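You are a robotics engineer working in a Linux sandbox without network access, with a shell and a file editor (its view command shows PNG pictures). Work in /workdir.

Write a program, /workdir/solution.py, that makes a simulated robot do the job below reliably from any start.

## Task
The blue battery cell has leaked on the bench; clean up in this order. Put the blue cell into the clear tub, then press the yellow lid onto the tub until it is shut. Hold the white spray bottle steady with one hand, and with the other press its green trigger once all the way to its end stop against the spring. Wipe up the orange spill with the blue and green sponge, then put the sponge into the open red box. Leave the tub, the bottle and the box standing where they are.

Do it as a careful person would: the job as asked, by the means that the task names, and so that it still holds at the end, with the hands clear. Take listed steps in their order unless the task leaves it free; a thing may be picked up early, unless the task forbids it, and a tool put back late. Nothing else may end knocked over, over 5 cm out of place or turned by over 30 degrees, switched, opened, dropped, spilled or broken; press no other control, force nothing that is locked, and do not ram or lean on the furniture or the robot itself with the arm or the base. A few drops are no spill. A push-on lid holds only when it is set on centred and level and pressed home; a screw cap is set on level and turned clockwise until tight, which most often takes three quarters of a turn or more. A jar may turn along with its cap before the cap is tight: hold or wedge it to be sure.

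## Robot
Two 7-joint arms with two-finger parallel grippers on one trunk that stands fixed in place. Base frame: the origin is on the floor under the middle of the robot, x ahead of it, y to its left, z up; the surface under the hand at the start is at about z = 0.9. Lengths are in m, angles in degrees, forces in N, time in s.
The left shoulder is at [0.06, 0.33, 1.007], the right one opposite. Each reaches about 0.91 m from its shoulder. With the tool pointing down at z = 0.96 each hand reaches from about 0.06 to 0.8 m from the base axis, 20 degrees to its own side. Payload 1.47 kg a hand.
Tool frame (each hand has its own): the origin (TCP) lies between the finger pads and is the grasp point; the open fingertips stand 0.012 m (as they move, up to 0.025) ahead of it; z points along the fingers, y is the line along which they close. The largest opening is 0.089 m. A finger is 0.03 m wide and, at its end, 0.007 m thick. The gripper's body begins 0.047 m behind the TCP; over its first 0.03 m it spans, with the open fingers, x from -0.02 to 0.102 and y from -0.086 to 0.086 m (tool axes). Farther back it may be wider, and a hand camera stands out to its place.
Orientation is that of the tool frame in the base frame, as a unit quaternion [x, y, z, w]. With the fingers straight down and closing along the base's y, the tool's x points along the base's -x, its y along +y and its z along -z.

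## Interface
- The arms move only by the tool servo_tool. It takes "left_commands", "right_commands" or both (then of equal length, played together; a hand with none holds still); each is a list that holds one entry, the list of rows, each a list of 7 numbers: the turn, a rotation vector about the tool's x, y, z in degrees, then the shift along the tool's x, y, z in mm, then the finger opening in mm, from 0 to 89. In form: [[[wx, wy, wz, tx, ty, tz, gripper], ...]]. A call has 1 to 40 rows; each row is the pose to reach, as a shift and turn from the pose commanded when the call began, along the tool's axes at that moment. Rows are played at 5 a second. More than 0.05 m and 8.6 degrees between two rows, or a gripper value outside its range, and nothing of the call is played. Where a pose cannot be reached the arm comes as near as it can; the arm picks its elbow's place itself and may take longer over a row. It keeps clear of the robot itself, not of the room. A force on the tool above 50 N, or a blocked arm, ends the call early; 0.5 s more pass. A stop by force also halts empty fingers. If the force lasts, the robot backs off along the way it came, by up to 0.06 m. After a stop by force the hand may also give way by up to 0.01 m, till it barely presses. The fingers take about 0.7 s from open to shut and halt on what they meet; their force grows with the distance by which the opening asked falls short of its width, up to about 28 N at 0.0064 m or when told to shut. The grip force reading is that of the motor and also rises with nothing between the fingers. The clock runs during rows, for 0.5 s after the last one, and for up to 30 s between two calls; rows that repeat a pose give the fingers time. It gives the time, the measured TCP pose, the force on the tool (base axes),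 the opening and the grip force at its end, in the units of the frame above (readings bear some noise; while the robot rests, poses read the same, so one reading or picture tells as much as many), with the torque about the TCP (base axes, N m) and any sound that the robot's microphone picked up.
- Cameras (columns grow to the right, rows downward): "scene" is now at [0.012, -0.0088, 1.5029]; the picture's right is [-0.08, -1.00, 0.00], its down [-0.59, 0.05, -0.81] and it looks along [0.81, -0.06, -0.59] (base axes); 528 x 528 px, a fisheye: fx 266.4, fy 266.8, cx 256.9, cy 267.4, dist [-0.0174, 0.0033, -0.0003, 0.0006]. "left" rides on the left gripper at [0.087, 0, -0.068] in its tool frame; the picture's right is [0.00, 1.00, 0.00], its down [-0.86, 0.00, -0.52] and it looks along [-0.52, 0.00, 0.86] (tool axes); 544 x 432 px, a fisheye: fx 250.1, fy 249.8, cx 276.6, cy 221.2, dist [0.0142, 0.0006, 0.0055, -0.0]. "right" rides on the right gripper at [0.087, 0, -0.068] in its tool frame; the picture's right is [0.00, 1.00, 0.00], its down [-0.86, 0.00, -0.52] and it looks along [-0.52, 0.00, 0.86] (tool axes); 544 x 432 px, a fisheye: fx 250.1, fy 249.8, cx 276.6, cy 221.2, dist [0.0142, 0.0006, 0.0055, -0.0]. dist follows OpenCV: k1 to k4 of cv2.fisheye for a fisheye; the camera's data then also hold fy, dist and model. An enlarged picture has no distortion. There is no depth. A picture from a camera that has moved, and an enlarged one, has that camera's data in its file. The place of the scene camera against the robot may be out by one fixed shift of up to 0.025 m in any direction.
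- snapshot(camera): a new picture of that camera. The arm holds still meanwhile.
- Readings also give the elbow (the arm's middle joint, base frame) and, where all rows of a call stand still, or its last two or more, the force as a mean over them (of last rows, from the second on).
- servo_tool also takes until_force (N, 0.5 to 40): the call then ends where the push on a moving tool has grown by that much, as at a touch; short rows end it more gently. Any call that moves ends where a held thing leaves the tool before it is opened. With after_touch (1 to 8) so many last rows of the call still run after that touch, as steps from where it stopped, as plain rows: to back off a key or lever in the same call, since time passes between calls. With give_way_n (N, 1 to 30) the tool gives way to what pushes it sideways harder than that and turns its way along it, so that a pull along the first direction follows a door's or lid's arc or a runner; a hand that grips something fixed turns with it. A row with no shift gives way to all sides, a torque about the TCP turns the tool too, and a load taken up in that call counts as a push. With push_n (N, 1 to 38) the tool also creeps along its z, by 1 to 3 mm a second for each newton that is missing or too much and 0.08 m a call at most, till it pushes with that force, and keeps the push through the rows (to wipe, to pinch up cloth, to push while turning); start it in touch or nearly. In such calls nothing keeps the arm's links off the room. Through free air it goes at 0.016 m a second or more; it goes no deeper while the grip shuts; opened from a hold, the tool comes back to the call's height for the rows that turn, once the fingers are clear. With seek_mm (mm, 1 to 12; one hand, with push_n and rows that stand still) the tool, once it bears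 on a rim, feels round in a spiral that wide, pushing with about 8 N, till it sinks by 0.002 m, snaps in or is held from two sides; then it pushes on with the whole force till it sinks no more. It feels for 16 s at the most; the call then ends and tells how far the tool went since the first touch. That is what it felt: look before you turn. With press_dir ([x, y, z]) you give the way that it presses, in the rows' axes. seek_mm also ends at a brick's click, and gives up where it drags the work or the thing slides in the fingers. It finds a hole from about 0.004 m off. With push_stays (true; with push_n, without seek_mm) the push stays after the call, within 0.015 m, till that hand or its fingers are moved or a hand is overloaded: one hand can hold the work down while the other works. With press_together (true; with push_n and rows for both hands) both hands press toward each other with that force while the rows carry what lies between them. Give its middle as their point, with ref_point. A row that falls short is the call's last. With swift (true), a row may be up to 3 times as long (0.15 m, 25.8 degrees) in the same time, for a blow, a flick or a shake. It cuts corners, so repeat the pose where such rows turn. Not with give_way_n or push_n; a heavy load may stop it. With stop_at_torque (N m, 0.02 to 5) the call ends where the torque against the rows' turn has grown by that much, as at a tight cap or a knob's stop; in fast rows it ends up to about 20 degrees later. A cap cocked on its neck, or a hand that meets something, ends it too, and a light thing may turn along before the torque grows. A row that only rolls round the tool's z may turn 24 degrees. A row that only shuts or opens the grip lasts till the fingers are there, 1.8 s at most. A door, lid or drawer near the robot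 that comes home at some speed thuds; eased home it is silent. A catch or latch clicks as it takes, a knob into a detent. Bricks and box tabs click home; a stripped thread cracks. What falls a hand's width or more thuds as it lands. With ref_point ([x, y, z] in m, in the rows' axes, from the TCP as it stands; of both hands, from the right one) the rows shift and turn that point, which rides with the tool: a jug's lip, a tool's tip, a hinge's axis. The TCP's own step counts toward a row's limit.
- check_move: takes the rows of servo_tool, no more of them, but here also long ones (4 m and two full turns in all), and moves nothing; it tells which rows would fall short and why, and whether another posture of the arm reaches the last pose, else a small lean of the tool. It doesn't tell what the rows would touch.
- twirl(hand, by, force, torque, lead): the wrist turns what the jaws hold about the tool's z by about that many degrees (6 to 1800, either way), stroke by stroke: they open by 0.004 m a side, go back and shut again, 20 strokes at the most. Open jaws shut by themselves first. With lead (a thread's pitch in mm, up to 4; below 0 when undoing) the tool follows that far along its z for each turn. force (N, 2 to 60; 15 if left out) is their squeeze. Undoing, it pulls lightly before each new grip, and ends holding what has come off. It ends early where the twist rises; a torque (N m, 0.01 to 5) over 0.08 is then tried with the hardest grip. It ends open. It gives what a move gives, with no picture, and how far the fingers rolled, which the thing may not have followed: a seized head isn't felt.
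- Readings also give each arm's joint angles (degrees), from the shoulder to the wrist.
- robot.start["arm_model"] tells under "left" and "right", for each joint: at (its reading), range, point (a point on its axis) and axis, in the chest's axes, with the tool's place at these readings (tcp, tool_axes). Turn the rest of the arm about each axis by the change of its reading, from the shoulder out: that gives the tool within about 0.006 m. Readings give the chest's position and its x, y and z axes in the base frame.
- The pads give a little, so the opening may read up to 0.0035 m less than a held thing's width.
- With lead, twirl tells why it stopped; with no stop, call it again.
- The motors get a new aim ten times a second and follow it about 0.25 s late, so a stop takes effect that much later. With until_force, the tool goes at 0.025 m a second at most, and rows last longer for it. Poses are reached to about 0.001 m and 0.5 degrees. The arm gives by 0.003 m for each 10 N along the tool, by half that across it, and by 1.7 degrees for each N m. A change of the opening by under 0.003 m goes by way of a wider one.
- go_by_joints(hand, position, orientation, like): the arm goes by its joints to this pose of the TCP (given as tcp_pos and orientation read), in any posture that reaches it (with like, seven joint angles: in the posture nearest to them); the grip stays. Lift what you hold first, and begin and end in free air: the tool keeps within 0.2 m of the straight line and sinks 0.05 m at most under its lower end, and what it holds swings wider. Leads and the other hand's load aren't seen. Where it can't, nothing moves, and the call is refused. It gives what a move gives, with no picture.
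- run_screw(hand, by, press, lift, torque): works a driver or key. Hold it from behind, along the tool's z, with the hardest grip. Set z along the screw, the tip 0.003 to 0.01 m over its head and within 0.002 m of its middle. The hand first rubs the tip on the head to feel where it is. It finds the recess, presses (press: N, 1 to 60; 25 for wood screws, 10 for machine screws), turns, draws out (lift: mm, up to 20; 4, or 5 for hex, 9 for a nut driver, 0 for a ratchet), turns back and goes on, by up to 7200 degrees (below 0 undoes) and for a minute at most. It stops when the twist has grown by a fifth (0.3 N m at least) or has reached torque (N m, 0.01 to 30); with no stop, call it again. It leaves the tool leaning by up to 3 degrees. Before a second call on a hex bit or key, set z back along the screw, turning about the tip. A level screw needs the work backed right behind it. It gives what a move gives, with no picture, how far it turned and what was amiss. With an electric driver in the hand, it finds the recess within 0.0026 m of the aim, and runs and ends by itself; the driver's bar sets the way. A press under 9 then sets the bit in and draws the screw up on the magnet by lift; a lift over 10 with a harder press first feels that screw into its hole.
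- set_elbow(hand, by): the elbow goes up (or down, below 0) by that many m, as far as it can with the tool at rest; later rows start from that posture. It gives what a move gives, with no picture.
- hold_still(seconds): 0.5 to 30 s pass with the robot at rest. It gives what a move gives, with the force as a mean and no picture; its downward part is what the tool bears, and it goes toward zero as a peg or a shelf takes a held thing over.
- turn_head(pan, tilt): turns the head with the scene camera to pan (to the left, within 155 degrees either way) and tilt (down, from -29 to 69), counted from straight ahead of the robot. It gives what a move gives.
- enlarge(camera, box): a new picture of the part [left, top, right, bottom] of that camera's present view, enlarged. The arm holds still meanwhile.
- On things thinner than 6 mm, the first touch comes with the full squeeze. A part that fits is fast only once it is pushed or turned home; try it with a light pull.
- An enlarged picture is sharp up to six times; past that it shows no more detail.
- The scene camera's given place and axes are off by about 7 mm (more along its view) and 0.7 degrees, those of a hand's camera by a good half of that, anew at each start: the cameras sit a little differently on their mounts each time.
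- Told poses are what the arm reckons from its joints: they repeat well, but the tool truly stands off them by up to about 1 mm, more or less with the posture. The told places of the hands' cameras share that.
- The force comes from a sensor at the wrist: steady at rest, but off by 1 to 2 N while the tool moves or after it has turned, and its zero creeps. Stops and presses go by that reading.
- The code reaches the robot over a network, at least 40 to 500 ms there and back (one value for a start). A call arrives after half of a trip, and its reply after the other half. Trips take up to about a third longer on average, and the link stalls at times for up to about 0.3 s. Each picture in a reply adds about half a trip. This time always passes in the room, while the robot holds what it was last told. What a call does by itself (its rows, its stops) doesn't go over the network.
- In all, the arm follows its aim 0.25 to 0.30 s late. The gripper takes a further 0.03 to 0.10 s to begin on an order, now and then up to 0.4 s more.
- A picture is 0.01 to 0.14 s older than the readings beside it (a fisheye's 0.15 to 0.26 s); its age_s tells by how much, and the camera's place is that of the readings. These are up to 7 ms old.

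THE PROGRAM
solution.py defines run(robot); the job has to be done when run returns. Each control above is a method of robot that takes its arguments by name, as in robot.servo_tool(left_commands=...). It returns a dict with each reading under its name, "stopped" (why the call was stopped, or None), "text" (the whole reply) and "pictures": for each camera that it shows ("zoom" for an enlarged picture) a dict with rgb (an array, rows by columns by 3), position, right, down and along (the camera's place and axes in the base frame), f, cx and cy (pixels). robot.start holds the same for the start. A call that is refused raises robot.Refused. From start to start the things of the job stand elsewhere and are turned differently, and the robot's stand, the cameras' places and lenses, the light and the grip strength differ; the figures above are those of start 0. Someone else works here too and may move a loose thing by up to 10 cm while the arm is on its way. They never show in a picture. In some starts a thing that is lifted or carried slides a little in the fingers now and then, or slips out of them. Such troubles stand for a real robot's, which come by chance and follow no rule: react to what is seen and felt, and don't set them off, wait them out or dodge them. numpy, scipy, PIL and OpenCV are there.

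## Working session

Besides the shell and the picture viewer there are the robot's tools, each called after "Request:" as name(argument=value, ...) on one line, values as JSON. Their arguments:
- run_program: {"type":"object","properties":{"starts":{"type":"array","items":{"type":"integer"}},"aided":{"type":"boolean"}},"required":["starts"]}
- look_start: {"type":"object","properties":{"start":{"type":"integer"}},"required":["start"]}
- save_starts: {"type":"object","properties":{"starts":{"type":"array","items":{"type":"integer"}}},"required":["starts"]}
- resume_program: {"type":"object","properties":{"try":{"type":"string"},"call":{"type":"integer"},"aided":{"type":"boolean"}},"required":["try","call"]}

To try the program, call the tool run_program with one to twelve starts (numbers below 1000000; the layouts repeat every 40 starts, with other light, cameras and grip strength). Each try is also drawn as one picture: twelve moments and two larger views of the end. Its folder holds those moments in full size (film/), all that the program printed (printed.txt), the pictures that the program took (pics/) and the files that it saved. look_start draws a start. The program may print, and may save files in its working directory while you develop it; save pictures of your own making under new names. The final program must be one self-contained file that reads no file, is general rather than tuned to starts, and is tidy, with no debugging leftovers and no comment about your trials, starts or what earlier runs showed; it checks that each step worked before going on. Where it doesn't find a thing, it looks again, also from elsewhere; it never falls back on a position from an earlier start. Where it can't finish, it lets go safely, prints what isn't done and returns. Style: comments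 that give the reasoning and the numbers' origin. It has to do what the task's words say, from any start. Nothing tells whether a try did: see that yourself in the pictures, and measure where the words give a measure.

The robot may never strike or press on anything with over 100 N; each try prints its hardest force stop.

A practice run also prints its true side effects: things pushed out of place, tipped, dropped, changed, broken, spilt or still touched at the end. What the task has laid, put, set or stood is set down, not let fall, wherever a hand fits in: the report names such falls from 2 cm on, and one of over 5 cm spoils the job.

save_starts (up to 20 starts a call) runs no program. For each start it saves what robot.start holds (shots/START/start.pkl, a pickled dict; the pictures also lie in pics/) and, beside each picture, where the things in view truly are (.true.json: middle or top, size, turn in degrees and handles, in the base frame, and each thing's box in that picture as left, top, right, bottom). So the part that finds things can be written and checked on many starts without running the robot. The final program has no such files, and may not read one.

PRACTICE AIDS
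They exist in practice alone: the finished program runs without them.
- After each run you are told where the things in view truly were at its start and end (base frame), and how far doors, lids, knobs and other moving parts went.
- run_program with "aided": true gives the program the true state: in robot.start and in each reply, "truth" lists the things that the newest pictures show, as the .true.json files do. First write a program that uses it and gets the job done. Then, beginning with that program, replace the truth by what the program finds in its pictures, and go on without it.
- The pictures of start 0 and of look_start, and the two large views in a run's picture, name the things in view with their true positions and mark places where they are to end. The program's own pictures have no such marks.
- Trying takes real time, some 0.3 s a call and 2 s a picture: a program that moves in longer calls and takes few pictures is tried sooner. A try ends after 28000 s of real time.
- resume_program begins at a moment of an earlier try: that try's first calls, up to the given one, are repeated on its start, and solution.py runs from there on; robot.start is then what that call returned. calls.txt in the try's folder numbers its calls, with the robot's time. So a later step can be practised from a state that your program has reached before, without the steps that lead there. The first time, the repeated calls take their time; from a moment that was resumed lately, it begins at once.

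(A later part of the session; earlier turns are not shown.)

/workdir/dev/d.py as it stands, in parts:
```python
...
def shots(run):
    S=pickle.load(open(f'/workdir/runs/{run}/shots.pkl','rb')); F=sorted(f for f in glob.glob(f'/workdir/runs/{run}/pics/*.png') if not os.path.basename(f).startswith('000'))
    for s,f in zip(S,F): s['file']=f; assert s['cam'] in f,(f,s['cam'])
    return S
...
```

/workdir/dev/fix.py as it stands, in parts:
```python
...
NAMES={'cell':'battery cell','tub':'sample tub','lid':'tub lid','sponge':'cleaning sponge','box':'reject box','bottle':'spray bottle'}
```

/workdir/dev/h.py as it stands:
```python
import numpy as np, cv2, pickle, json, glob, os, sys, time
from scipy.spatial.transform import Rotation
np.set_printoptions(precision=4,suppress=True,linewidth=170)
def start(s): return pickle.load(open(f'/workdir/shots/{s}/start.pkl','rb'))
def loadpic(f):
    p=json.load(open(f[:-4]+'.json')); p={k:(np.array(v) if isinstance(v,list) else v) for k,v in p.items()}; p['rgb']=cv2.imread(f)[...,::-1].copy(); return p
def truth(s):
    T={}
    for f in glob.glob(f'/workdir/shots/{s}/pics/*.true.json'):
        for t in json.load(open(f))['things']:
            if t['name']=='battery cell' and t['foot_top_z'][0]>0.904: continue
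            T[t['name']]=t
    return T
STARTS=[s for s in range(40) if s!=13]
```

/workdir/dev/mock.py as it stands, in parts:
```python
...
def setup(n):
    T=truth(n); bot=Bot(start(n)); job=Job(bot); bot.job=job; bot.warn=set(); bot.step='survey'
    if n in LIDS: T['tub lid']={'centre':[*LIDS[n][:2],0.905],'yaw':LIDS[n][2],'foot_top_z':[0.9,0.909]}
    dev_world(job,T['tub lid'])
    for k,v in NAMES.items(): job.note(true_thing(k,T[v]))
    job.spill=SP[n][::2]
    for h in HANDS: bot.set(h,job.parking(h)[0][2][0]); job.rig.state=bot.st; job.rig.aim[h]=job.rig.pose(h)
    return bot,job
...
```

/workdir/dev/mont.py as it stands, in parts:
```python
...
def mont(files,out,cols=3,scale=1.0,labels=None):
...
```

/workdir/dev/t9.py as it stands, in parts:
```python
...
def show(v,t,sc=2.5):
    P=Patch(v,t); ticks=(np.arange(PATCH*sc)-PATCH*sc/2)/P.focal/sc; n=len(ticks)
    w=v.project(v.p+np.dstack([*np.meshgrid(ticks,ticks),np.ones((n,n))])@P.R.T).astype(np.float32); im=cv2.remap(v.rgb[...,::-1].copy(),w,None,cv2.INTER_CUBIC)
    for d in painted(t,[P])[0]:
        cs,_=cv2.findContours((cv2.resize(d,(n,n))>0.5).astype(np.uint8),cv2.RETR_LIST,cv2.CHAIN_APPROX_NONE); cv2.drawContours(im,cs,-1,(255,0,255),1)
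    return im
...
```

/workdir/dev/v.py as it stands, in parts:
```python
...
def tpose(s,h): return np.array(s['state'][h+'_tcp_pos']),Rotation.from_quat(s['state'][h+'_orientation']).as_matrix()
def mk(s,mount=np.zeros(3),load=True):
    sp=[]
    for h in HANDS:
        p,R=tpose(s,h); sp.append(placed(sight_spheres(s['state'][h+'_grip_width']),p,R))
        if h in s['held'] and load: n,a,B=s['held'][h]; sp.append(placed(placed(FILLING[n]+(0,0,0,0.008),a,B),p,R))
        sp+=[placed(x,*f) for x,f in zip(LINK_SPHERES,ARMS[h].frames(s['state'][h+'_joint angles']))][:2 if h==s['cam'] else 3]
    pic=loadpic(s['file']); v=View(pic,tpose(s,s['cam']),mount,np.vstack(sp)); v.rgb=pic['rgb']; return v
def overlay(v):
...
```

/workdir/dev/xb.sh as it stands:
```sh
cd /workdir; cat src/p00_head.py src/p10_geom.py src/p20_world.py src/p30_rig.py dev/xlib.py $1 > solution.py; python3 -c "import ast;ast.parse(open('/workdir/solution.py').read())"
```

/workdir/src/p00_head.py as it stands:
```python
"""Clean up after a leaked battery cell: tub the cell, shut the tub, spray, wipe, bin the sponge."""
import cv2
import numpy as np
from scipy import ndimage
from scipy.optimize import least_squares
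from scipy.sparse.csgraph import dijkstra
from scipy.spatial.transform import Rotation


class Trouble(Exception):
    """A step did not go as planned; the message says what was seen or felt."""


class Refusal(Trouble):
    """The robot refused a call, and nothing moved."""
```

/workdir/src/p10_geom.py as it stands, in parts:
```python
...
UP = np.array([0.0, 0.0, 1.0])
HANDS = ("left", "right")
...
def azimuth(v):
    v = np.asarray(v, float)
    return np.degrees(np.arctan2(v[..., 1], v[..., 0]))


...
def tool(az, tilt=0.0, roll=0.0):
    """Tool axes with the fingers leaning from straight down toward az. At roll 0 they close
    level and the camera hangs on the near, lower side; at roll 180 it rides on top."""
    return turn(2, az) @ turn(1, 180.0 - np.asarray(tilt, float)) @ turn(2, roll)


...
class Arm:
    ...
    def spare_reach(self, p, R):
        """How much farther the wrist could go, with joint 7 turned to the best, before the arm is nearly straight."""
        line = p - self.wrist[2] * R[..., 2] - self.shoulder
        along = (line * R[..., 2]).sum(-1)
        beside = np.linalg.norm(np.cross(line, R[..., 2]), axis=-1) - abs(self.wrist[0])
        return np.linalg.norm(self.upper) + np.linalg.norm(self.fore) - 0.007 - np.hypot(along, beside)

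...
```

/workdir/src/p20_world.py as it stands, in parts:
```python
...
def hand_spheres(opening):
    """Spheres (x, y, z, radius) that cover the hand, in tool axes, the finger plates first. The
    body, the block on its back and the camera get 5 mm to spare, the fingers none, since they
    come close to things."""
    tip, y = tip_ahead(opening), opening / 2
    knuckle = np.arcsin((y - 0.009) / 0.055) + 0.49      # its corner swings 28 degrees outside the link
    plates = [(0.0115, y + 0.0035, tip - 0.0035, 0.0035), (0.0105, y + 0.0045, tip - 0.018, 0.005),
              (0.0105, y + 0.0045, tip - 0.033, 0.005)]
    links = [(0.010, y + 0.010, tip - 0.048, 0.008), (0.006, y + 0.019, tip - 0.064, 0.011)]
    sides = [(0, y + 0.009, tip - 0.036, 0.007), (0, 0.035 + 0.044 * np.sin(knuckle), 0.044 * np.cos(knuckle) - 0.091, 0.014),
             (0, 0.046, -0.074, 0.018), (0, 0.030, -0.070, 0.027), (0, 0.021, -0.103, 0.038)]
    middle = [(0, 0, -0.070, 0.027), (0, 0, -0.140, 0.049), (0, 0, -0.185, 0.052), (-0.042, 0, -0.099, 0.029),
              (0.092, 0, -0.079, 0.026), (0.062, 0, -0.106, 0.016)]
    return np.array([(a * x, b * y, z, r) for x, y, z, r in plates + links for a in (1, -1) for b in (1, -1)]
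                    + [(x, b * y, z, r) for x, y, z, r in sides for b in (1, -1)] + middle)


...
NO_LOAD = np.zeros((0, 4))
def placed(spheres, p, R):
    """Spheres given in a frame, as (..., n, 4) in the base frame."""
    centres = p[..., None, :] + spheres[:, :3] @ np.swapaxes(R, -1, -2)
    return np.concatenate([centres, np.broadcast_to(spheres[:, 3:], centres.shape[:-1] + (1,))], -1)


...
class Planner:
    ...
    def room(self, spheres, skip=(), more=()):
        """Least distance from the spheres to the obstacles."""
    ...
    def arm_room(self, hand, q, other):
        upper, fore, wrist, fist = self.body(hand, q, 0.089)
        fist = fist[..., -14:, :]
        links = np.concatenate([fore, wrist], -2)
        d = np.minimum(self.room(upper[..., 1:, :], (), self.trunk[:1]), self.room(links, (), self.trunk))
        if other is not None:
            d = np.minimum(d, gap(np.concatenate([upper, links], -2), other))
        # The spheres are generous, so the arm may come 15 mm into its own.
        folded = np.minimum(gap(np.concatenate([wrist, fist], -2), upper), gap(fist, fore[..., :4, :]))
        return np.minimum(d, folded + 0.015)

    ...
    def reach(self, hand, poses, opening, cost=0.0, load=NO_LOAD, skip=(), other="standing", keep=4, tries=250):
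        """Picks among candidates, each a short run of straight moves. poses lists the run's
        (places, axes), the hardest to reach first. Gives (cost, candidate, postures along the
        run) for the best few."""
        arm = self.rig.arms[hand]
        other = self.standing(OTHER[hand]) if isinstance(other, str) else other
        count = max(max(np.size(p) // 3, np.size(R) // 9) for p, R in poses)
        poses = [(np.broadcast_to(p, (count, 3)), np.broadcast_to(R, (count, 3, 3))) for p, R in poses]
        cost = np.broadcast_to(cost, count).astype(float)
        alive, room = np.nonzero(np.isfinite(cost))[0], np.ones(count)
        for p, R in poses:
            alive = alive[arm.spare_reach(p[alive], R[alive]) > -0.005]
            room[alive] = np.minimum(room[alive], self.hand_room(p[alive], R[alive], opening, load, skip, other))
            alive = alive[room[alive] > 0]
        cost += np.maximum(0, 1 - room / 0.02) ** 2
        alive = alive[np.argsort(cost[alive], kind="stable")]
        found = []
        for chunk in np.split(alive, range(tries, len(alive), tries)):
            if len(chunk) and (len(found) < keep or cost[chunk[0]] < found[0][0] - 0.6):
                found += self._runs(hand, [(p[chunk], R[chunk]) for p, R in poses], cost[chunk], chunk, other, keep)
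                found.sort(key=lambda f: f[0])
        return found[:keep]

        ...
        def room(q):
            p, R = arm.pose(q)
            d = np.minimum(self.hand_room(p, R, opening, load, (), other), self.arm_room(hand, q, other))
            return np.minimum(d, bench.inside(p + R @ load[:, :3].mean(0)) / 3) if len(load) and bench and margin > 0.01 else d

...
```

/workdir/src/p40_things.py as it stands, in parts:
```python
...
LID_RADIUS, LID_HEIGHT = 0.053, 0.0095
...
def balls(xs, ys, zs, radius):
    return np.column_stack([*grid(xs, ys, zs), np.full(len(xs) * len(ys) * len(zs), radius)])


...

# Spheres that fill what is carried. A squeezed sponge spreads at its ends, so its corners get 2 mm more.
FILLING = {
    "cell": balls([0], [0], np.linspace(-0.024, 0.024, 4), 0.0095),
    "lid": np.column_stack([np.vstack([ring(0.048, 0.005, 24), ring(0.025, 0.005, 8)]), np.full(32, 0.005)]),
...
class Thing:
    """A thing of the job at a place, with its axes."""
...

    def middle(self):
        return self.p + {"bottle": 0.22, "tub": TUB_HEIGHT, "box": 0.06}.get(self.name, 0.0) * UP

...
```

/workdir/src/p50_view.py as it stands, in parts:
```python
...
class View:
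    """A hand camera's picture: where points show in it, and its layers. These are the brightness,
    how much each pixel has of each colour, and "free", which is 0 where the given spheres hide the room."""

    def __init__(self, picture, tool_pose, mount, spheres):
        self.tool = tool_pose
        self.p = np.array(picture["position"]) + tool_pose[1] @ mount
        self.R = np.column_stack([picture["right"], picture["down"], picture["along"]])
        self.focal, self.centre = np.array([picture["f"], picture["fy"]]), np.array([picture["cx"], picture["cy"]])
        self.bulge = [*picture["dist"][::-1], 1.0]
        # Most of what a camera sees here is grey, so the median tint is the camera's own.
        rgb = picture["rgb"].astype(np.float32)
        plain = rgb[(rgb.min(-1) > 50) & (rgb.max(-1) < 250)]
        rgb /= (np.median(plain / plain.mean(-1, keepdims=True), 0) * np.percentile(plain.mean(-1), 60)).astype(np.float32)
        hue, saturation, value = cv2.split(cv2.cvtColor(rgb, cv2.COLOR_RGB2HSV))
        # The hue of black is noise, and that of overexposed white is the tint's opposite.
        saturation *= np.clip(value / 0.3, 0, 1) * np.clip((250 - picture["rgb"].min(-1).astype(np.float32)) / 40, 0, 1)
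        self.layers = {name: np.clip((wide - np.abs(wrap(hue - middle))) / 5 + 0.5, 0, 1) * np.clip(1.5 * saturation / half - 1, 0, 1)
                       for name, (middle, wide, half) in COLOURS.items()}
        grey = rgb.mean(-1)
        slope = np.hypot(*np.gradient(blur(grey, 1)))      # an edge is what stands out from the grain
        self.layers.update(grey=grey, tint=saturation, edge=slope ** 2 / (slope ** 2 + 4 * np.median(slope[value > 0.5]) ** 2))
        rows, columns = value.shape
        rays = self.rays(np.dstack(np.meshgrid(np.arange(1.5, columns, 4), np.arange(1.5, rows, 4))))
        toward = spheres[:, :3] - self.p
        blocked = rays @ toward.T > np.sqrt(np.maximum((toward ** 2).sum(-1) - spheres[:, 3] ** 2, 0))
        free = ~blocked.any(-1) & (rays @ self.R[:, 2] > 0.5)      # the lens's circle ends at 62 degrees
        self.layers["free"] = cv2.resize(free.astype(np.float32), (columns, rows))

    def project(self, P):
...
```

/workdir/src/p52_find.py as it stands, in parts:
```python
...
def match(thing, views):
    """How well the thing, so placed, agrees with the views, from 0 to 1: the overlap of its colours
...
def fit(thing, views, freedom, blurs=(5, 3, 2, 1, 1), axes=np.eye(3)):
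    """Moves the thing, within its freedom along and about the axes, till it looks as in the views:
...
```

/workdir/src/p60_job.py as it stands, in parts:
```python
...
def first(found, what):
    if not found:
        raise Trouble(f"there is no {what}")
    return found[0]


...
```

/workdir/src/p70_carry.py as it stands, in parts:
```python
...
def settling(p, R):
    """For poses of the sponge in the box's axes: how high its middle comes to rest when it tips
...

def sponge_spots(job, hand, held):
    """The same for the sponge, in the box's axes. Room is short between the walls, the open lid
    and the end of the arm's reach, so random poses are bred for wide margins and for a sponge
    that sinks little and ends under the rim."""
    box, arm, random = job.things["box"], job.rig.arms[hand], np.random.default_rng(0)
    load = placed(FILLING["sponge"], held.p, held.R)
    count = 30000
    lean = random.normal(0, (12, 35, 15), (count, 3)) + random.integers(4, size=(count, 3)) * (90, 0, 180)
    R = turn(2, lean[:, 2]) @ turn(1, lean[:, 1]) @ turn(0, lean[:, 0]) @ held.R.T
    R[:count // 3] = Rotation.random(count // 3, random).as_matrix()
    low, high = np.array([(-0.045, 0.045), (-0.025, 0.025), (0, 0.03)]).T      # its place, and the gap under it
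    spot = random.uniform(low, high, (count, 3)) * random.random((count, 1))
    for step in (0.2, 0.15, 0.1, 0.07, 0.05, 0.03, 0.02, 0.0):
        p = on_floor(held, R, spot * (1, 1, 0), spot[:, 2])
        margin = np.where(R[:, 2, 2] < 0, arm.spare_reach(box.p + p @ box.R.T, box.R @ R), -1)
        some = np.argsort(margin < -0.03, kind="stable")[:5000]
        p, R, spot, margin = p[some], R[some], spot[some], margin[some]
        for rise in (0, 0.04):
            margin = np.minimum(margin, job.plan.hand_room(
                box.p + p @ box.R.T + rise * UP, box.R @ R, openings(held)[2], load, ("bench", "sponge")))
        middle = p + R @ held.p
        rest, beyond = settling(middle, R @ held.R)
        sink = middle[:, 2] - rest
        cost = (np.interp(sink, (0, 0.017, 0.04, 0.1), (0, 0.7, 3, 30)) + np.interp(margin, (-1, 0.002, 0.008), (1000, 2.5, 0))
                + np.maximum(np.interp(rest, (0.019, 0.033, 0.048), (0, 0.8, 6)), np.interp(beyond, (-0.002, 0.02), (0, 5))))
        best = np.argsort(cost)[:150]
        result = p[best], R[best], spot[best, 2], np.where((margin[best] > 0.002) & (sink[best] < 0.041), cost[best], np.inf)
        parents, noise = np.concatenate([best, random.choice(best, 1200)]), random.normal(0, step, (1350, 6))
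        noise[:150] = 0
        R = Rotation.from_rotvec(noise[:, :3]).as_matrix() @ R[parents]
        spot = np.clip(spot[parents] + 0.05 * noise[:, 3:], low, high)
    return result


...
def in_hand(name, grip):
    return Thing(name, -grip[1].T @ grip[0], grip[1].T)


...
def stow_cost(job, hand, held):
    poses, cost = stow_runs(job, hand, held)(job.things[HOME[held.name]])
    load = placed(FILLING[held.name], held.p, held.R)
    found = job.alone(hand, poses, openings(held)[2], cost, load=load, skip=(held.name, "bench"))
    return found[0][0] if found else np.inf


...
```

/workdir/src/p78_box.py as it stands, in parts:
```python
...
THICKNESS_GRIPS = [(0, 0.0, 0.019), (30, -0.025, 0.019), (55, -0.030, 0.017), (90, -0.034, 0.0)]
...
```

```bash
cd /workdir/dev && cat > u5.py <<'E'
from mock import *
for n in [int(a) for a in sys.argv[1:]]:
    bot,job=setup(n); b=job.things['box']; t0=time.time()
    print(n,'box',b.p[:2],'lid az',round(azimuth(b.R[:,1])),'tub',job.things['tub'].p[:2],'bottle',job.things['bottle'].p[:2])
    for hand in HANDS:
        out=[]
        for angle,x,y in THICKNESS_GRIPS:
            for roll in (90,-90):
                R=tool(angle-90,90,roll); grip=np.array([x,y,0])-0.012*R[:,2],R; held=in_hand('sponge',grip)
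                p,R,gap_,cost=sponge_spots(job,hand,held)
                if not np.isfinite(cost[0]): out.append('-'); continue
                m=p+R@held.p; rest,bey=settling(m,R@held.R)
                out.append(f'a{angle}{"+" if roll>0 else "-"}:{cost[0]:.1f}/{stow_cost(job,hand,held):.1f} s{1000*(m[0,2]-rest[0]):.0f} r{1000*rest[0]:.0f}')
        print('  ',hand[0],' | '.join(out),f'{time.time()-t0:.0f}s')
E
python3 u5.py 1 5 17 > /tmp/a.txt & python3 u5.py 25 36 7 > /tmp/b.txt; wait; cat /tmp/a.txt /tmp/b.txt
```

```text
1 box [0.793 0.108] lid az 171 tub [0.614 0.265] bottle [ 0.489  -0.2601]
   l a0+:8.4/9.7 s18 r51 | a0-:8.7/9.4 s36 r36 | a30+:5.8/7.6 s33 r36 | - | a55+:5.2/6.7 s38 r19 | a55-:6.9/8.1 s19 r51 | a90+:3.4/5.5 s38 r19 | a90-:3.5/6.3 s31 r19 10s
   r a0+:7.2/inf s19 r51 | a0-:7.2/inf s17 r51 | a30+:4.0/inf s24 r36 | a30-:4.0/inf s27 r36 | a55+:3.7/inf s19 r36 | a55-:3.7/inf s22 r36 | a90+:2.8/inf s35 r19 | a90-:2.9/inf s33 r19 20s
5 box [0.814 0.129] lid az 176 tub [0.646 0.462] bottle [ 0.3686 -0.2069]
   l a0+:9.3/11.3 s39 r36 | a0-:8.2/9.4 s21 r51 | - | a30-:6.8/7.5 s10 r51 | - | a55-:6.6/7.7 s13 r51 | a90+:4.4/6.6 s41 r19 | a90-:4.0/6.4 s37 r19 9s
   r a0+:9.3/inf s19 r51 | - | a30+:7.1/inf s38 r36 | a30-:6.5/inf s33 r36 | a55+:5.8/inf s38 r19 | - | - | - 18s
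17 box [0.825 0.069] lid az -179 tub [0.655 0.215] bottle [ 0.407  -0.3416]
   l a0+:8.6/9.8 s17 r51 | a0-:7.9/9.1 s21 r51 | a30+:5.0/6.5 s23 r36 | a30-:6.5/7.5 s12 r51 | a55+:4.4/5.9 s21 r36 | a55-:6.7/7.6 s16 r51 | a90+:3.2/4.8 s37 r19 | a90-:3.4/4.7 s40 r19 11s
   r - | - | - | - | - | - | a90+:9.9/13.0 s32 r51 | a90-:10.9/13.7 s38 r51 18s
25 box [ 0.872 -0.049] lid az 150 tub [0.56  0.083] bottle [ 0.3379 -0.4614]
   l - | - | - | - | - | - | - | - 5s
   r a0+:6.2/inf s31 r36 | a0-:6.4/10.4 s31 r36 | a30+:3.9/inf s19 r36 | a30-:4.7/inf s14 r36 | a55+:4.6/inf s17 r36 | a55-:5.6/7.4 s24 r36 | a90+:2.7/inf s36 r19 | a90-:2.9/inf s37 r19 15s
36 box [ 0.858 -0.086] lid az 154 tub [0.602 0.374] bottle [ 0.3879 -0.4906]
   l - | - | - | - | - | - | - | - 5s
   r a0+:9.0/11.5 s40 r36 | - | a30+:6.5/9.2 s33 r36 | - | a55+:6.4/7.3 s11 r51 | a55-:7.9/9.8 s36 r36 | a90+:6.4/7.5 s10 r51 | a90-:6.3/7.4 s7 r51 15s
7 box [0.534 0.581] lid az -154 tub [0.25  0.868] bottle [0.6593 0.2999]
   l a0+:1.9/2.3 s1 r36 | a0-:1.9/2.3 s1 r36 | a30+:1.9/2.4 s0 r36 | a30-:1.9/2.6 s1 r36 | a55+:2.0/2.5 s4 r36 | a55-:2.0/2.7 s4 r36 | a90+:1.8/2.3 s28 r19 | a90-:1.7/2.3 s27 r19 12s
   r - | - | - | - | - | - | - | - 17s
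```

```bash
cd /workdir && python3 - <<'E'
f='src/p70_carry.py'; s=open(f).read()
s=s.replace('''        margin = np.where(R[:, 2, 2] < 0, arm.spare_reach(box.p + p @ box.R.T, box.R @ R), -1)
        some = np.argsort(margin < -0.03, kind="stable")[:5000]
        p, R, spot, margin = p[some], R[some], spot[some], margin[some]
        for rise in (0, 0.04):
''','''        over = box.p + p @ box.R.T + (0.072 - spot[:, 2:]) * UP
        margin = np.where(R[:, 2, 2] < 0, arm.spare_reach(over, box.R @ R) + 0.004, -1)
        some = np.argsort(margin < -0.03, kind="stable")[:5000]
        p, R, spot, margin = p[some], R[some], spot[some], margin[some]
        for rise in (0, 0.02, 0.045):
''')
open(f,'w').write(s)
E
cd dev; python3 u5.py 1 5 17 > /tmp/a.txt & python3 u5.py 25 36 7 > /tmp/b.txt; wait; cat /tmp/a.txt /tmp/b.txt
```

```text
1 box [0.793 0.108] lid az 171 tub [0.614 0.265] bottle [ 0.489  -0.2601]
   l a0+:8.4/9.2 s34 r51 | a0-:8.4/9.4 s20 r51 | a30+:6.0/7.2 s31 r36 | a30-:6.8/7.5 s18 r51 | a55+:5.0/6.4 s38 r19 | a55-:7.3/8.1 s21 r51 | a90+:4.7/6.5 s40 r19 | a90-:4.7/6.5 s35 r19 17s
   r a0+:7.2/inf s18 r51 | a0-:7.4/inf s17 r51 | a30+:4.6/inf s22 r36 | a30-:4.6/inf s24 r36 | a55+:4.3/inf s12 r36 | a55-:4.0/inf s19 r36 | a90+:3.1/inf s38 r19 | a90-:3.3/inf s40 r19 34s
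5 box [0.814 0.129] lid az 176 tub [0.646 0.462] bottle [ 0.3686 -0.2069]
   l a0+:8.6/9.3 s33 r51 | a0-:8.5/9.2 s35 r51 | a30+:6.9/7.9 s19 r51 | a30-:7.3/8.0 s23 r51 | a55+:5.6/7.2 s38 r19 | a55-:6.8/7.5 s18 r51 | - | a90-:4.7/6.3 s33 r19 18s
   r - | a0-:10.3/inf s30 r51 | a30+:6.5/inf s34 r36 | - | a55+:5.4/inf s40 r19 | - | - | - 33s
17 box [0.825 0.069] lid az -179 tub [0.655 0.215] bottle [ 0.407  -0.3416]
   l a0+:8.4/9.5 s17 r51 | a0-:8.2/9.4 s20 r51 | a30+:5.6/6.6 s36 r36 | a30-:6.6/7.5 s5 r51 | a55+:4.9/6.0 s19 r36 | a55-:5.7/6.9 s40 r36 | a90+:4.2/5.5 s40 r19 | a90-:4.4/5.6 s35 r19 18s
   r - | - | - | - | - | - | - | - 26s
25 box [ 0.872 -0.049] lid az 150 tub [0.56  0.083] bottle [ 0.3379 -0.4614]
   l - | - | - | - | - | - | - | - 8s
   r a0+:7.7/inf s18 r51 | - | a30+:4.4/7.9 s15 r36 | a30-:6.5/8.7 s11 r51 | a55+:4.8/8.1 s40 r19 | - | a90+:3.1/inf s36 r19 | a90-:3.0/inf s37 r19 23s
36 box [ 0.858 -0.086] lid az 154 tub [0.602 0.374] bottle [ 0.3879 -0.4906]
   l - | - | - | - | - | - | - | - 12s
   r a0+:9.5/11.4 s40 r36 | - | a30+:8.0/8.6 s30 r51 | a30-:8.3/9.3 s31 r51 | a55+:6.5/7.2 s13 r51 | a55-:8.0/8.8 s29 r51 | - | - 28s
7 box [0.534 0.581] lid az -154 tub [0.25  0.868] bottle [0.6593 0.2999]
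   l a0+:1.9/2.3 s1 r36 | a0-:1.9/2.3 s1 r36 | a30+:1.9/2.4 s1 r36 | a30-:1.9/2.6 s0 r36 | a55+:2.0/2.5 s4 r36 | a55-:2.0/2.7 s4 r36 | a90+:1.8/2.3 s28 r19 | a90-:1.7/2.3 s27 r19 20s
   r - | - | - | - | - | - | - | - 31s
```

```bash
cd /workdir && python3 - <<'E'
f='src/p70_carry.py'; s=open(f).read()
s=s.replace('''        best = np.argsort(cost)[:150]
''','''        best = best_of_each(cost, (4 * R[:, :, 2]).round() @ (1, 9, 81) + 999 * (R[:, :2, 0] > 0) @ (1, 2), 12)[:200]
''').replace('''        parents, noise = np.concatenate([best, random.choice(best, 1200)]), random.normal(0, step, (1350, 6))
        noise[:150] = 0
''','''        parents = np.concatenate([best, random.choice(best, 2000)])
        noise = random.normal(0, step, (len(parents), 6))
        noise[:len(best)] = 0
''').replace('''def sponge_spots(''','''def best_of_each(cost, kind, count):
    """Indices of the few cheapest of each kind, cheapest first."""
    order = np.lexsort((cost, kind))
    order = order[np.arange(len(order)) - np.searchsorted(kind[order], kind[order]) < count]
    return order[np.argsort(cost[order])]


def sponge_spots(''')
open(f,'w').write(s)
E
cd dev; python3 u5.py 1 5 17 > /tmp/a.txt & python3 u5.py 25 36 7 > /tmp/b.txt; wait; cat /tmp/a.txt /tmp/b.txt
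```

```text
1 box [0.793 0.108] lid az 171 tub [0.614 0.265] bottle [ 0.489  -0.2601]
   l a0+:8.7/9.6 s31 r51 | a0-:8.6/9.4 s36 r51 | a30+:5.7/6.9 s25 r36 | a30-:6.7/7.4 s16 r51 | a55+:5.0/6.5 s37 r19 | a55-:6.7/7.4 s17 r51 | a90+:4.7/6.2 s40 r19 | a90-:5.8/7.6 s39 r19 23s
   r a0+:7.5/11.1 s18 r51 | a0-:7.5/11.3 s16 r51 | a30+:4.7/9.0 s27 r36 | a30-:4.7/8.2 s21 r36 | a55+:4.3/8.6 s19 r36 | a55-:4.7/8.2 s10 r36 | a90+:3.0/9.9 s40 r19 | a90-:3.0/10.6 s39 r19 46s
5 box [0.814 0.129] lid az 176 tub [0.646 0.462] bottle [ 0.3686 -0.2069]
   l a0+:9.2/9.9 s38 r51 | a0-:8.4/9.2 s34 r51 | a30+:6.1/7.4 s30 r36 | a30-:7.0/7.7 s20 r51 | - | a55-:6.8/7.5 s18 r51 | a90+:5.6/7.4 s38 r19 | a90-:5.1/6.6 s40 r19 23s
   r a0+:9.5/inf s25 r51 | - | - | a30-:6.8/12.0 s37 r36 | - | - | - | - 42s
17 box [0.825 0.069] lid az -179 tub [0.655 0.215] bottle [ 0.407  -0.3416]
   l a0+:8.2/9.2 s15 r51 | a0-:8.4/9.1 s34 r51 | a30+:5.4/6.6 s30 r36 | - | a55+:5.2/6.5 s22 r36 | a55-:6.1/7.4 s32 r36 | a90+:4.0/5.3 s37 r19 | a90-:4.4/5.7 s40 r19 27s
   r - | - | a30+:9.2/11.1 s37 r51 | - | a55+:9.4/inf s30 r51 | - | a90+:10.7/12.8 s39 r51 | - 44s
25 box [ 0.872 -0.049] lid az 150 tub [0.56  0.083] bottle [ 0.3379 -0.4614]
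   l - | - | - | - | - | - | - | - 11s
   r a0+:7.7/10.8 s20 r51 | a0-:7.7/10.8 s20 r51 | a30+:4.2/9.3 s17 r36 | a30-:6.5/8.8 s8 r51 | a55+:4.7/7.5 s40 r19 | - | a90+:3.0/8.5 s33 r19 | a90-:3.0/9.1 s37 r19 33s
36 box [ 0.858 -0.086] lid az 154 tub [0.602 0.374] bottle [ 0.3879 -0.4906]
   l - | - | - | - | - | - | - | - 12s
   r a0+:9.6/11.5 s40 r36 | a0-:9.9/11.5 s41 r36 | a30+:7.8/8.7 s28 r51 | a30-:8.9/9.9 s29 r51 | a55+:6.5/7.2 s12 r51 | a55-:8.1/8.9 s24 r51 | a90+:6.6/7.4 s15 r51 | - 36s
7 box [0.534 0.581] lid az -154 tub [0.25  0.868] bottle [0.6593 0.2999]
   l a0+:1.9/2.4 s1 r36 | a0-:1.9/2.3 s1 r36 | a30+:1.9/2.4 s0 r36 | a30-:1.9/2.6 s0 r36 | a55+:2.0/2.6 s4 r36 | a55-:2.0/2.7 s4 r36 | a90+:1.8/2.3 s28 r19 | a90-:1.7/2.4 s27 r19 29s
   r - | - | - | - | - | - | - | - 45s
```

```bash
cd /workdir && python3 - <<'E'
def sub(f,a,b):
    s=open(f).read(); assert a in s,(f,a); open(f,'w').write(s.replace(a,b))
f='src/p20_world.py'
sub(f,'''(0, 0, -0.185, 0.052), (-0.042, 0, -0.099, 0.029),
''','''(0, 0, -0.185, 0.052),
''')
sub(f,'''    sides = [(0, y + 0.009,''','''    sides = [(0, y + 0.009,''')
sub(f,'''(0, 0.021, -0.103, 0.038)]
''','''(0, 0.021, -0.103, 0.038),
             (-0.044, 0.007, -0.091, 0.018), (-0.044, 0.007, -0.107, 0.018)]
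''')
sub(f,'''The
    body, the block on its back and the camera get 5 mm to spare, the fingers none, since they
    come close to things."""''','''The
    body and the camera get 5 mm to spare; the fingers and the block on the body's back get none,
    since they have to come close to things."""''')
sub(f,'fist[..., -14:, :]','fist[..., -13:, :]')
sub(f,'''        for p, R in poses:
            alive = alive[arm.spare_reach(p[alive], R[alive]) > -0.005]
            room[alive]''','''        between = [(p + s * (q - p), R) for (p, R), (q, _) in zip(poses, poses[1:])
                   for s in np.linspace(0, 1, min(int(np.linalg.norm(q - p, axis=1).max() / 0.025), 5) + 2)[1:-1]]
        for p, R in poses + between:
            alive = alive[arm.spare_reach(p[alive], R[alive]) > -0.005]
            room[alive]''')
f='src/p40_things.py'
sub(f,'''# Spheres that fill what is carried. A squeezed sponge spreads at its ends, so its corners get 2 mm more.
FILLING = {
''','''# Spheres that fill the things. A squeezed sponge spreads at its ends, so its corners get 2 mm more.
FILLING = {
    "bottle": np.vstack([balls([-0.022, 0.022], [0], [0.03, 0.07, 0.11], 0.03), balls([0], [0], [0.145], 0.03),
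                         balls([0], [0], [0.185, 0.215], 0.016), balls([-0.026, 0, 0.026, 0.045], [0], [0.255], 0.016)]),
''')
sub(f,'''    def middle(self):''','''    def filling(self, spare=0.0):
        return placed(FILLING[self.name], self.p, self.R) + (0, 0, 0, spare)

    def middle(self):''')
f='src/p50_view.py'
sub(f,'''    how much each pixel has of each colour, and "free", which is 0 where the given spheres hide the room."""

    def __init__(self, picture, tool_pose, mount, spheres):''','''    how much each pixel has of each colour, and "free", which is 0 where the picture tells nothing."""

    def __init__(self, picture, tool_pose, mount):''')
sub(f,'''        rows, columns = value.shape
        rays = self.rays(np.dstack(np.meshgrid(np.arange(1.5, columns, 4), np.arange(1.5, rows, 4))))
        toward = spheres[:, :3] - self.p
        blocked = rays @ toward.T > np.sqrt(np.maximum((toward ** 2).sum(-1) - spheres[:, 3] ** 2, 0))
        free = ~blocked.any(-1) & (rays @ self.R[:, 2] > 0.5)      # the lens's circle ends at 62 degrees
        self.layers["free"] = cv2.resize(free.astype(np.float32), (columns, rows))
''','''        self.layers["free"] = np.ones_like(grey)

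    def without(self, *spheres):
        """This view less what the spheres hide, and less the lens's rim beyond 60 degrees."""
        spheres, (rows, columns) = np.vstack([NO_LOAD, *spheres]), self.layers["free"].shape
        rays = self.rays(np.dstack(np.meshgrid(np.arange(1.5, columns, 4), np.arange(1.5, rows, 4))))
        toward = spheres[:, :3] - self.p
        blocked = rays @ toward.T > np.sqrt(np.maximum((toward ** 2).sum(-1) - spheres[:, 3] ** 2, 0))
        free = ~blocked.any(-1) & (rays @ self.R[:, 2] > 0.5)
        view = copy.copy(self)
        view.layers = dict(self.layers, free=np.minimum(self.layers["free"], cv2.resize(free.astype(np.float32), (columns, rows))))
        return view
''')
sub('src/p00_head.py','import cv2\n','import copy\n\nimport cv2\n')
f='dev/v.py'
sub(f,"v=View(pic,tpose(s,s['cam']),mount,np.vstack(sp));","v=View(pic,tpose(s,s['cam']),mount).without(*sp);")
E
cd dev; cat > u6.py <<'E'
from v import *
from t9 import show
def truth_pose(name,t,near):
    if name=='sponge':
        C=np.array(t['corners']); return np.array(t['centre'])
    return np.array(t['centre'])-(LID_HEIGHT/2*near.R[:,2] if name=='lid' else 0)
ims=[];L=[]
for r in sorted(glob.glob('/workdir/runs/01[024]_start*')):
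    r=os.path.basename(r)
    for i,s in enumerate(shots(r)):
        if s['cam']=='scene' or s['by'][-1] not in('approach','hand_over'): continue
        for h,(name,a,B) in s['held'].items():
            if name!=sys.argv[1] or (h!=s['cam'] and s['by'][-1]!='hand_over'): continue
            p,R=tpose(s,h); t0=Thing(name,p+R@a,R@B); v=mk(s,s.get('mount',np.zeros(3)),load=False); T=truth_pose(name,s['truth'][NAMES[name]],t0)
            t=fit(t0,[v],[0,2,4],axes=R,blurs=(3,2,1,1))
            print(r,i,'own' if h==s['cam'] else 'oth','thick' if abs(B[1,2])>.7 else '',f'q {match(t0,[v]):.2f} {match(t,[v]):.2f}','before',np.round(1000*(t0.p-T)@R),'after',np.round(1000*(t.p-T)@R),'rot',np.degrees(Rotation.from_matrix(t.R@t0.R.T).as_rotvec()@R[:,1]).round())
            if r.startswith('014') and len(ims)<18: ims.append(show(v,t)); L.append(f'{r} {i}')
mont(ims,f'/tmp/m_{sys.argv[1]}.png',6,1.0,L)
E
python3 u6.py sponge > /tmp/a.txt 2>&1 & python3 u6.py lid > /tmp/b.txt 2>&1; wait; grep -E "^014|Error|line" /tmp/a.txt; cat /tmp/b.txt | cut -c1-120; python3 u6.py cell | tail -22
```

```text
014_start1 31 oth  q 0.38 0.82 before [-2. -0. -8.] after [ 2. -0. -1.] rot 3.0
014_start1 32 oth thick q 0.73 0.85 before [ 0.  3. -3.] after [1. 3. 1.] rot 0.0
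014_start1 33 own thick q 0.71 0.74 before [-0.  3. -3.] after [-9.  3.  9.] rot 6.0
014_start1 46 oth thick q 0.66 0.68 before [ 0.  2. -4.] after [ 4.  2. -6.] rot -14.0
014_start1 47 oth thick q 0.80 0.90 before [-3.  0.  2.] after [ 8.  0. -5.] rot 8.0
014_start1 48 own thick q 0.79 0.79 before [-3. -1.  1.] after [-1. -1.  7.] rot 7.0
014_start10 74 oth  q 0.39 0.81 before [ 1. -1. -9.] after [ 0. -1. -2.] rot 2.0
014_start10 75 oth thick q 0.78 0.84 before [ 1.  1. -1.] after [1. 1. 1.] rot -1.0
014_start10 76 own thick q 0.83 0.83 before [ 2.  1. -2.] after [4. 1. 2.] rot -5.0
014_start2 36 oth  q 0.37 0.82 before [ 1. -0. -8.] after [ 0. -0. -1.] rot 2.0
014_start2 37 oth thick q 0.74 0.86 before [ 1.  1. -2.] after [1. 1. 1.] rot -0.0
014_start2 38 own thick q 0.83 0.80 before [ 1.  0. -2.] after [0. 0. 2.] rot -6.0
014_start3 47 oth  q 0.44 0.81 before [-1.  0. -8.] after [ 3.  0. -1.] rot 2.0
014_start3 48 oth thick q 0.72 0.84 before [ 1. -2. -4.] after [ 2. -2.  1.] rot 1.0
014_start3 49 own thick q 0.82 0.80 before [ 1. -1. -4.] after [ 4. -1. -3.] rot -8.0
014_start4 53 oth  q 0.44 0.83 before [ 0. -0. -7.] after [ 2. -0. -1.] rot 2.0
014_start4 54 oth thick q 0.72 0.84 before [-1.  1. -3.] after [-1.  1.  1.] rot -0.0
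014_start4 55 own thick q 0.78 0.78 before [-1.  2. -3.] after [-7.  2.  5.] rot 1.0
014_start5 31 oth  q 0.45 0.79 before [ 3. -1. -9.] after [ 5. -1.  3.] rot 2.0
014_start5 32 oth thick q 0.87 0.88 before [-0. -1. -3.] after [ 2. -1. -1.] rot 1.0
014_start5 33 oth thick q 0.79 0.80 before [ 1. -1. -3.] after [10. -1. -8.] rot -11.0
014_start5 34 oth thick q 0.80 0.84 before [-1. -0.  1.] after [ 3. -0. -8.] rot 11.0
014_start5 35 own thick q 0.91 0.94 before [ 3. -1. -0.] after [ 0. -1. -2.] rot 1.0
014_start5 48 own thick q 0.91 0.94 before [ 1. -1.  0.] after [-1. -1. -4.] rot 5.0
014_start5 61 own thick q 0.93 0.93 before [ 1. -0.  1.] after [ 1. -0. -4.] rot 3.0
014_start5 74 own thick q 0.92 0.93 before [-1. -0.  1.] after [ 1. -0. -2.] rot 0.0
014_start5 87 own thick q 0.90 0.93 before [-2. -1.  1.] after [ 2. -1. -3.] rot 0.0
014_start7 31 oth  q 0.40 0.68 before [ 2.  1. -9.] after [1. 1. 7.] rot 7.0
014_start7 32 oth thick q 0.86 0.88 before [0. 1. 0.] after [ 1.  1. -0.] rot -5.0
014_start7 33 own thick q 0.80 0.82 before [-0.  2. -0.] after [-3.  2.  2.] rot -6.0
014_start9 31 oth  q 0.40 0.81 before [ 1.  1. -8.] after [ 2.  1. -2.] rot 3.0
014_start9 32 oth thick q 0.75 0.86 before [ 1.  0. -2.] after [1. 0. 1.] rot 0.0
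014_start9 33 own thick q 0.84 0.82 before [ 1.  1. -2.] after [-4.  1.  2.] rot -7.0
010_start1 20 own thick q 0.76 0.76 before [-1. -0.  1.] after [-2. -0. 13.] rot 8.0
010_start20 20 own thick q 0.77 0.77 before [ 1. -1. -1.] after [-4. -1. 10.] rot -18.0
010_start3 20 own thick q 0.39 0.35 before [-0.  1. -0.] after [-12.   1.  -5.] rot -31.0
010_start5 20 own thick q 0.70 0.69 before [-0.  3.  1.] after [-8.  3. 16.] rot -17.0
010_start6 20 own thick q 0.78 0.92 before [ 1. -0. -0.] after [-6. -0. 14.] rot 7.0
010_start7 20 own thick q 0.82 0.82 before [-0. -2. -0.] after [-1. -2.  9.] rot -12.0
012_start1 15 own thick q 0.75 0.76 before [-0.  1.  0.] after [-5.  1.  8.] rot -8.0
012_start11 15 own thick q 0.63 0.65 before [ 1. -1.  1.] after [12. -1.  2.] rot -1.0
012_start12 15 own thick q 0.69 0.83 before [ 1. -1.  0.] after [  4.  -1. -29.] rot 0.0
012_start14 15 own thick q 0.60 0.70 before [-2.  0. -0.] after [  5.   0. -25.] rot 15.0
012_start16 15 own thick q 0.69 0.86 before [-1. -0.  1.] after [  9.  -0. -28.] rot -8.0
012_start19 15 own thick q 0.72 0.74 before [-1.  0. -1.] after [ 2.  0. -1.] rot 14.0
012_start2 15 own thick q 0.52 0.48 before [-0. -0.  1.] after [-6. -0. 16.] rot -3.0
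012_start22 15 own thick q 0.61 0.72 before [-1.  3. -1.] after [  8.   3. -42.] rot 6.0
012_start3 15 own thick q 0.46 0.46 before [-1.  1.  0.] after [-2.  1. 46.] rot -26.0
012_start30 15 own thick q 0.88 0.94 before [ 1.  1. -0.] after [-2.  1.  1.] rot 2.0
012_start36 15 own thick q 0.82 0.87 before [ 1. -0.  1.] after [-3. -0.  2.] rot -0.0
012_start4 15 own thick q 0.89 0.86 before [ 1. -1.  0.] after [ 2. -1.  8.] rot -5.0
014_start1 20 own thick q 0.77 0.77 before [ 0.  2. -2.] after [ 1.  2. -3.] rot 1.0
014_start10 44 own thick q 0.84 0.86 before [-2. -1. -0.] after [-3. -1. 12.] rot 2.0
014_start2 20 own thick q 0.82 0.82 before [-1.  1. -1.] after [ 1.  1. -8.] rot -5.0
014_start3 20 own thick q 0.81 0.89 before [-1. -1.  2.] after [-3. -1. 18.] rot 0.0
014_start4 20 own thick q 0.87 0.91 before [-2.  1. -0.] after [-2.  1. 11.] rot -2.0
014_start5 20 own thick q 0.90 0.91 before [2. 2. 1.] after [-0.  2.  8.] rot -1.0
014_start7 20 own thick q 0.88 0.90 before [-1. -1.  1.] after [-2. -1.  4.] rot 4.0
014_start9 20 own thick q 0.79 0.82 before [-0.  1. -2.] after [-3.  1.  4.] rot 7.0
010_start7 8 own  q 0.82 0.96 before [0. 1. 0.] after [2. 1. 4.] rot 1.0
010_start9 8 own  q 0.77 0.89 before [-0. -0.  1.] after [-7. -0.  1.] rot 4.0
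012_start1 8 own  q 0.82 0.94 before [0. 1. 0.] after [-4.  1.  1.] rot 0.0
012_start11 8 own  q 0.76 0.86 before [-1.  1.  0.] after [-5.  1.  2.] rot 0.0
012_start12 8 own  q 0.86 0.86 before [0. 0. 0.] after [ 1.  0. -1.] rot -0.0
012_start14 8 own  q 0.80 0.89 before [0. 1. 1.] after [-1.  1. -1.] rot 0.0
012_start16 8 own  q 0.75 0.81 before [ 0.  0. -0.] after [-2.  0.  7.] rot 3.0
012_start19 8 own  q 0.84 0.89 before [-0. -0.  2.] after [-2. -0.  2.] rot 4.0
012_start2 8 own  q 0.77 0.84 before [ 0. -1. -1.] after [ 3. -1. -0.] rot -2.0
012_start22 8 own  q 0.59 0.60 before [-0. -1. -1.] after [ 4. -1. -4.] rot -1.0
012_start3 8 own  q 0.75 0.81 before [-0.  0. -3.] after [ 11.   0. -12.] rot -2.0
012_start30 8 own  q 0.78 0.95 before [ 1. -0.  1.] after [-5. -0.  1.] rot 3.0
012_start36 8 own  q 0.79 0.92 before [ 1. -2. -0.] after [-6. -2.  3.] rot 2.0
012_start4 8 own  q 0.71 0.91 before [-0. -1.  1.] after [ 2. -1.  3.] rot 0.0
014_start1 14 own  q 0.87 0.88 before [ 2.  1. -1.] after [-1.  1.  2.] rot 1.0
014_start10 38 own  q 0.96 0.96 before [ 0.  0. -0.] after [-1.  0.  1.] rot 1.0
014_start2 14 own  q 0.91 0.91 before [-0.  0. -0.] after [-1.  0.  1.] rot 1.0
014_start3 14 own  q 0.87 0.88 before [2. 1. 0.] after [-1.  1.  2.] rot 0.0
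014_start4 14 own  q 0.89 0.91 before [ 1. -1.  1.] after [ 0. -1.  1.] rot 0.0
014_start5 14 own  q 0.94 0.96 before [ 1. -2.  1.] after [-1. -2.  2.] rot 1.0
014_start7 14 own  q 0.95 0.95 before [ 1.  0. -0.] after [ 1.  0. -0.] rot -1.0
014_start9 14 own  q 0.94 0.94 before [-1.  0. -0.] after [-4.  0.  3.] rot 1.0
```

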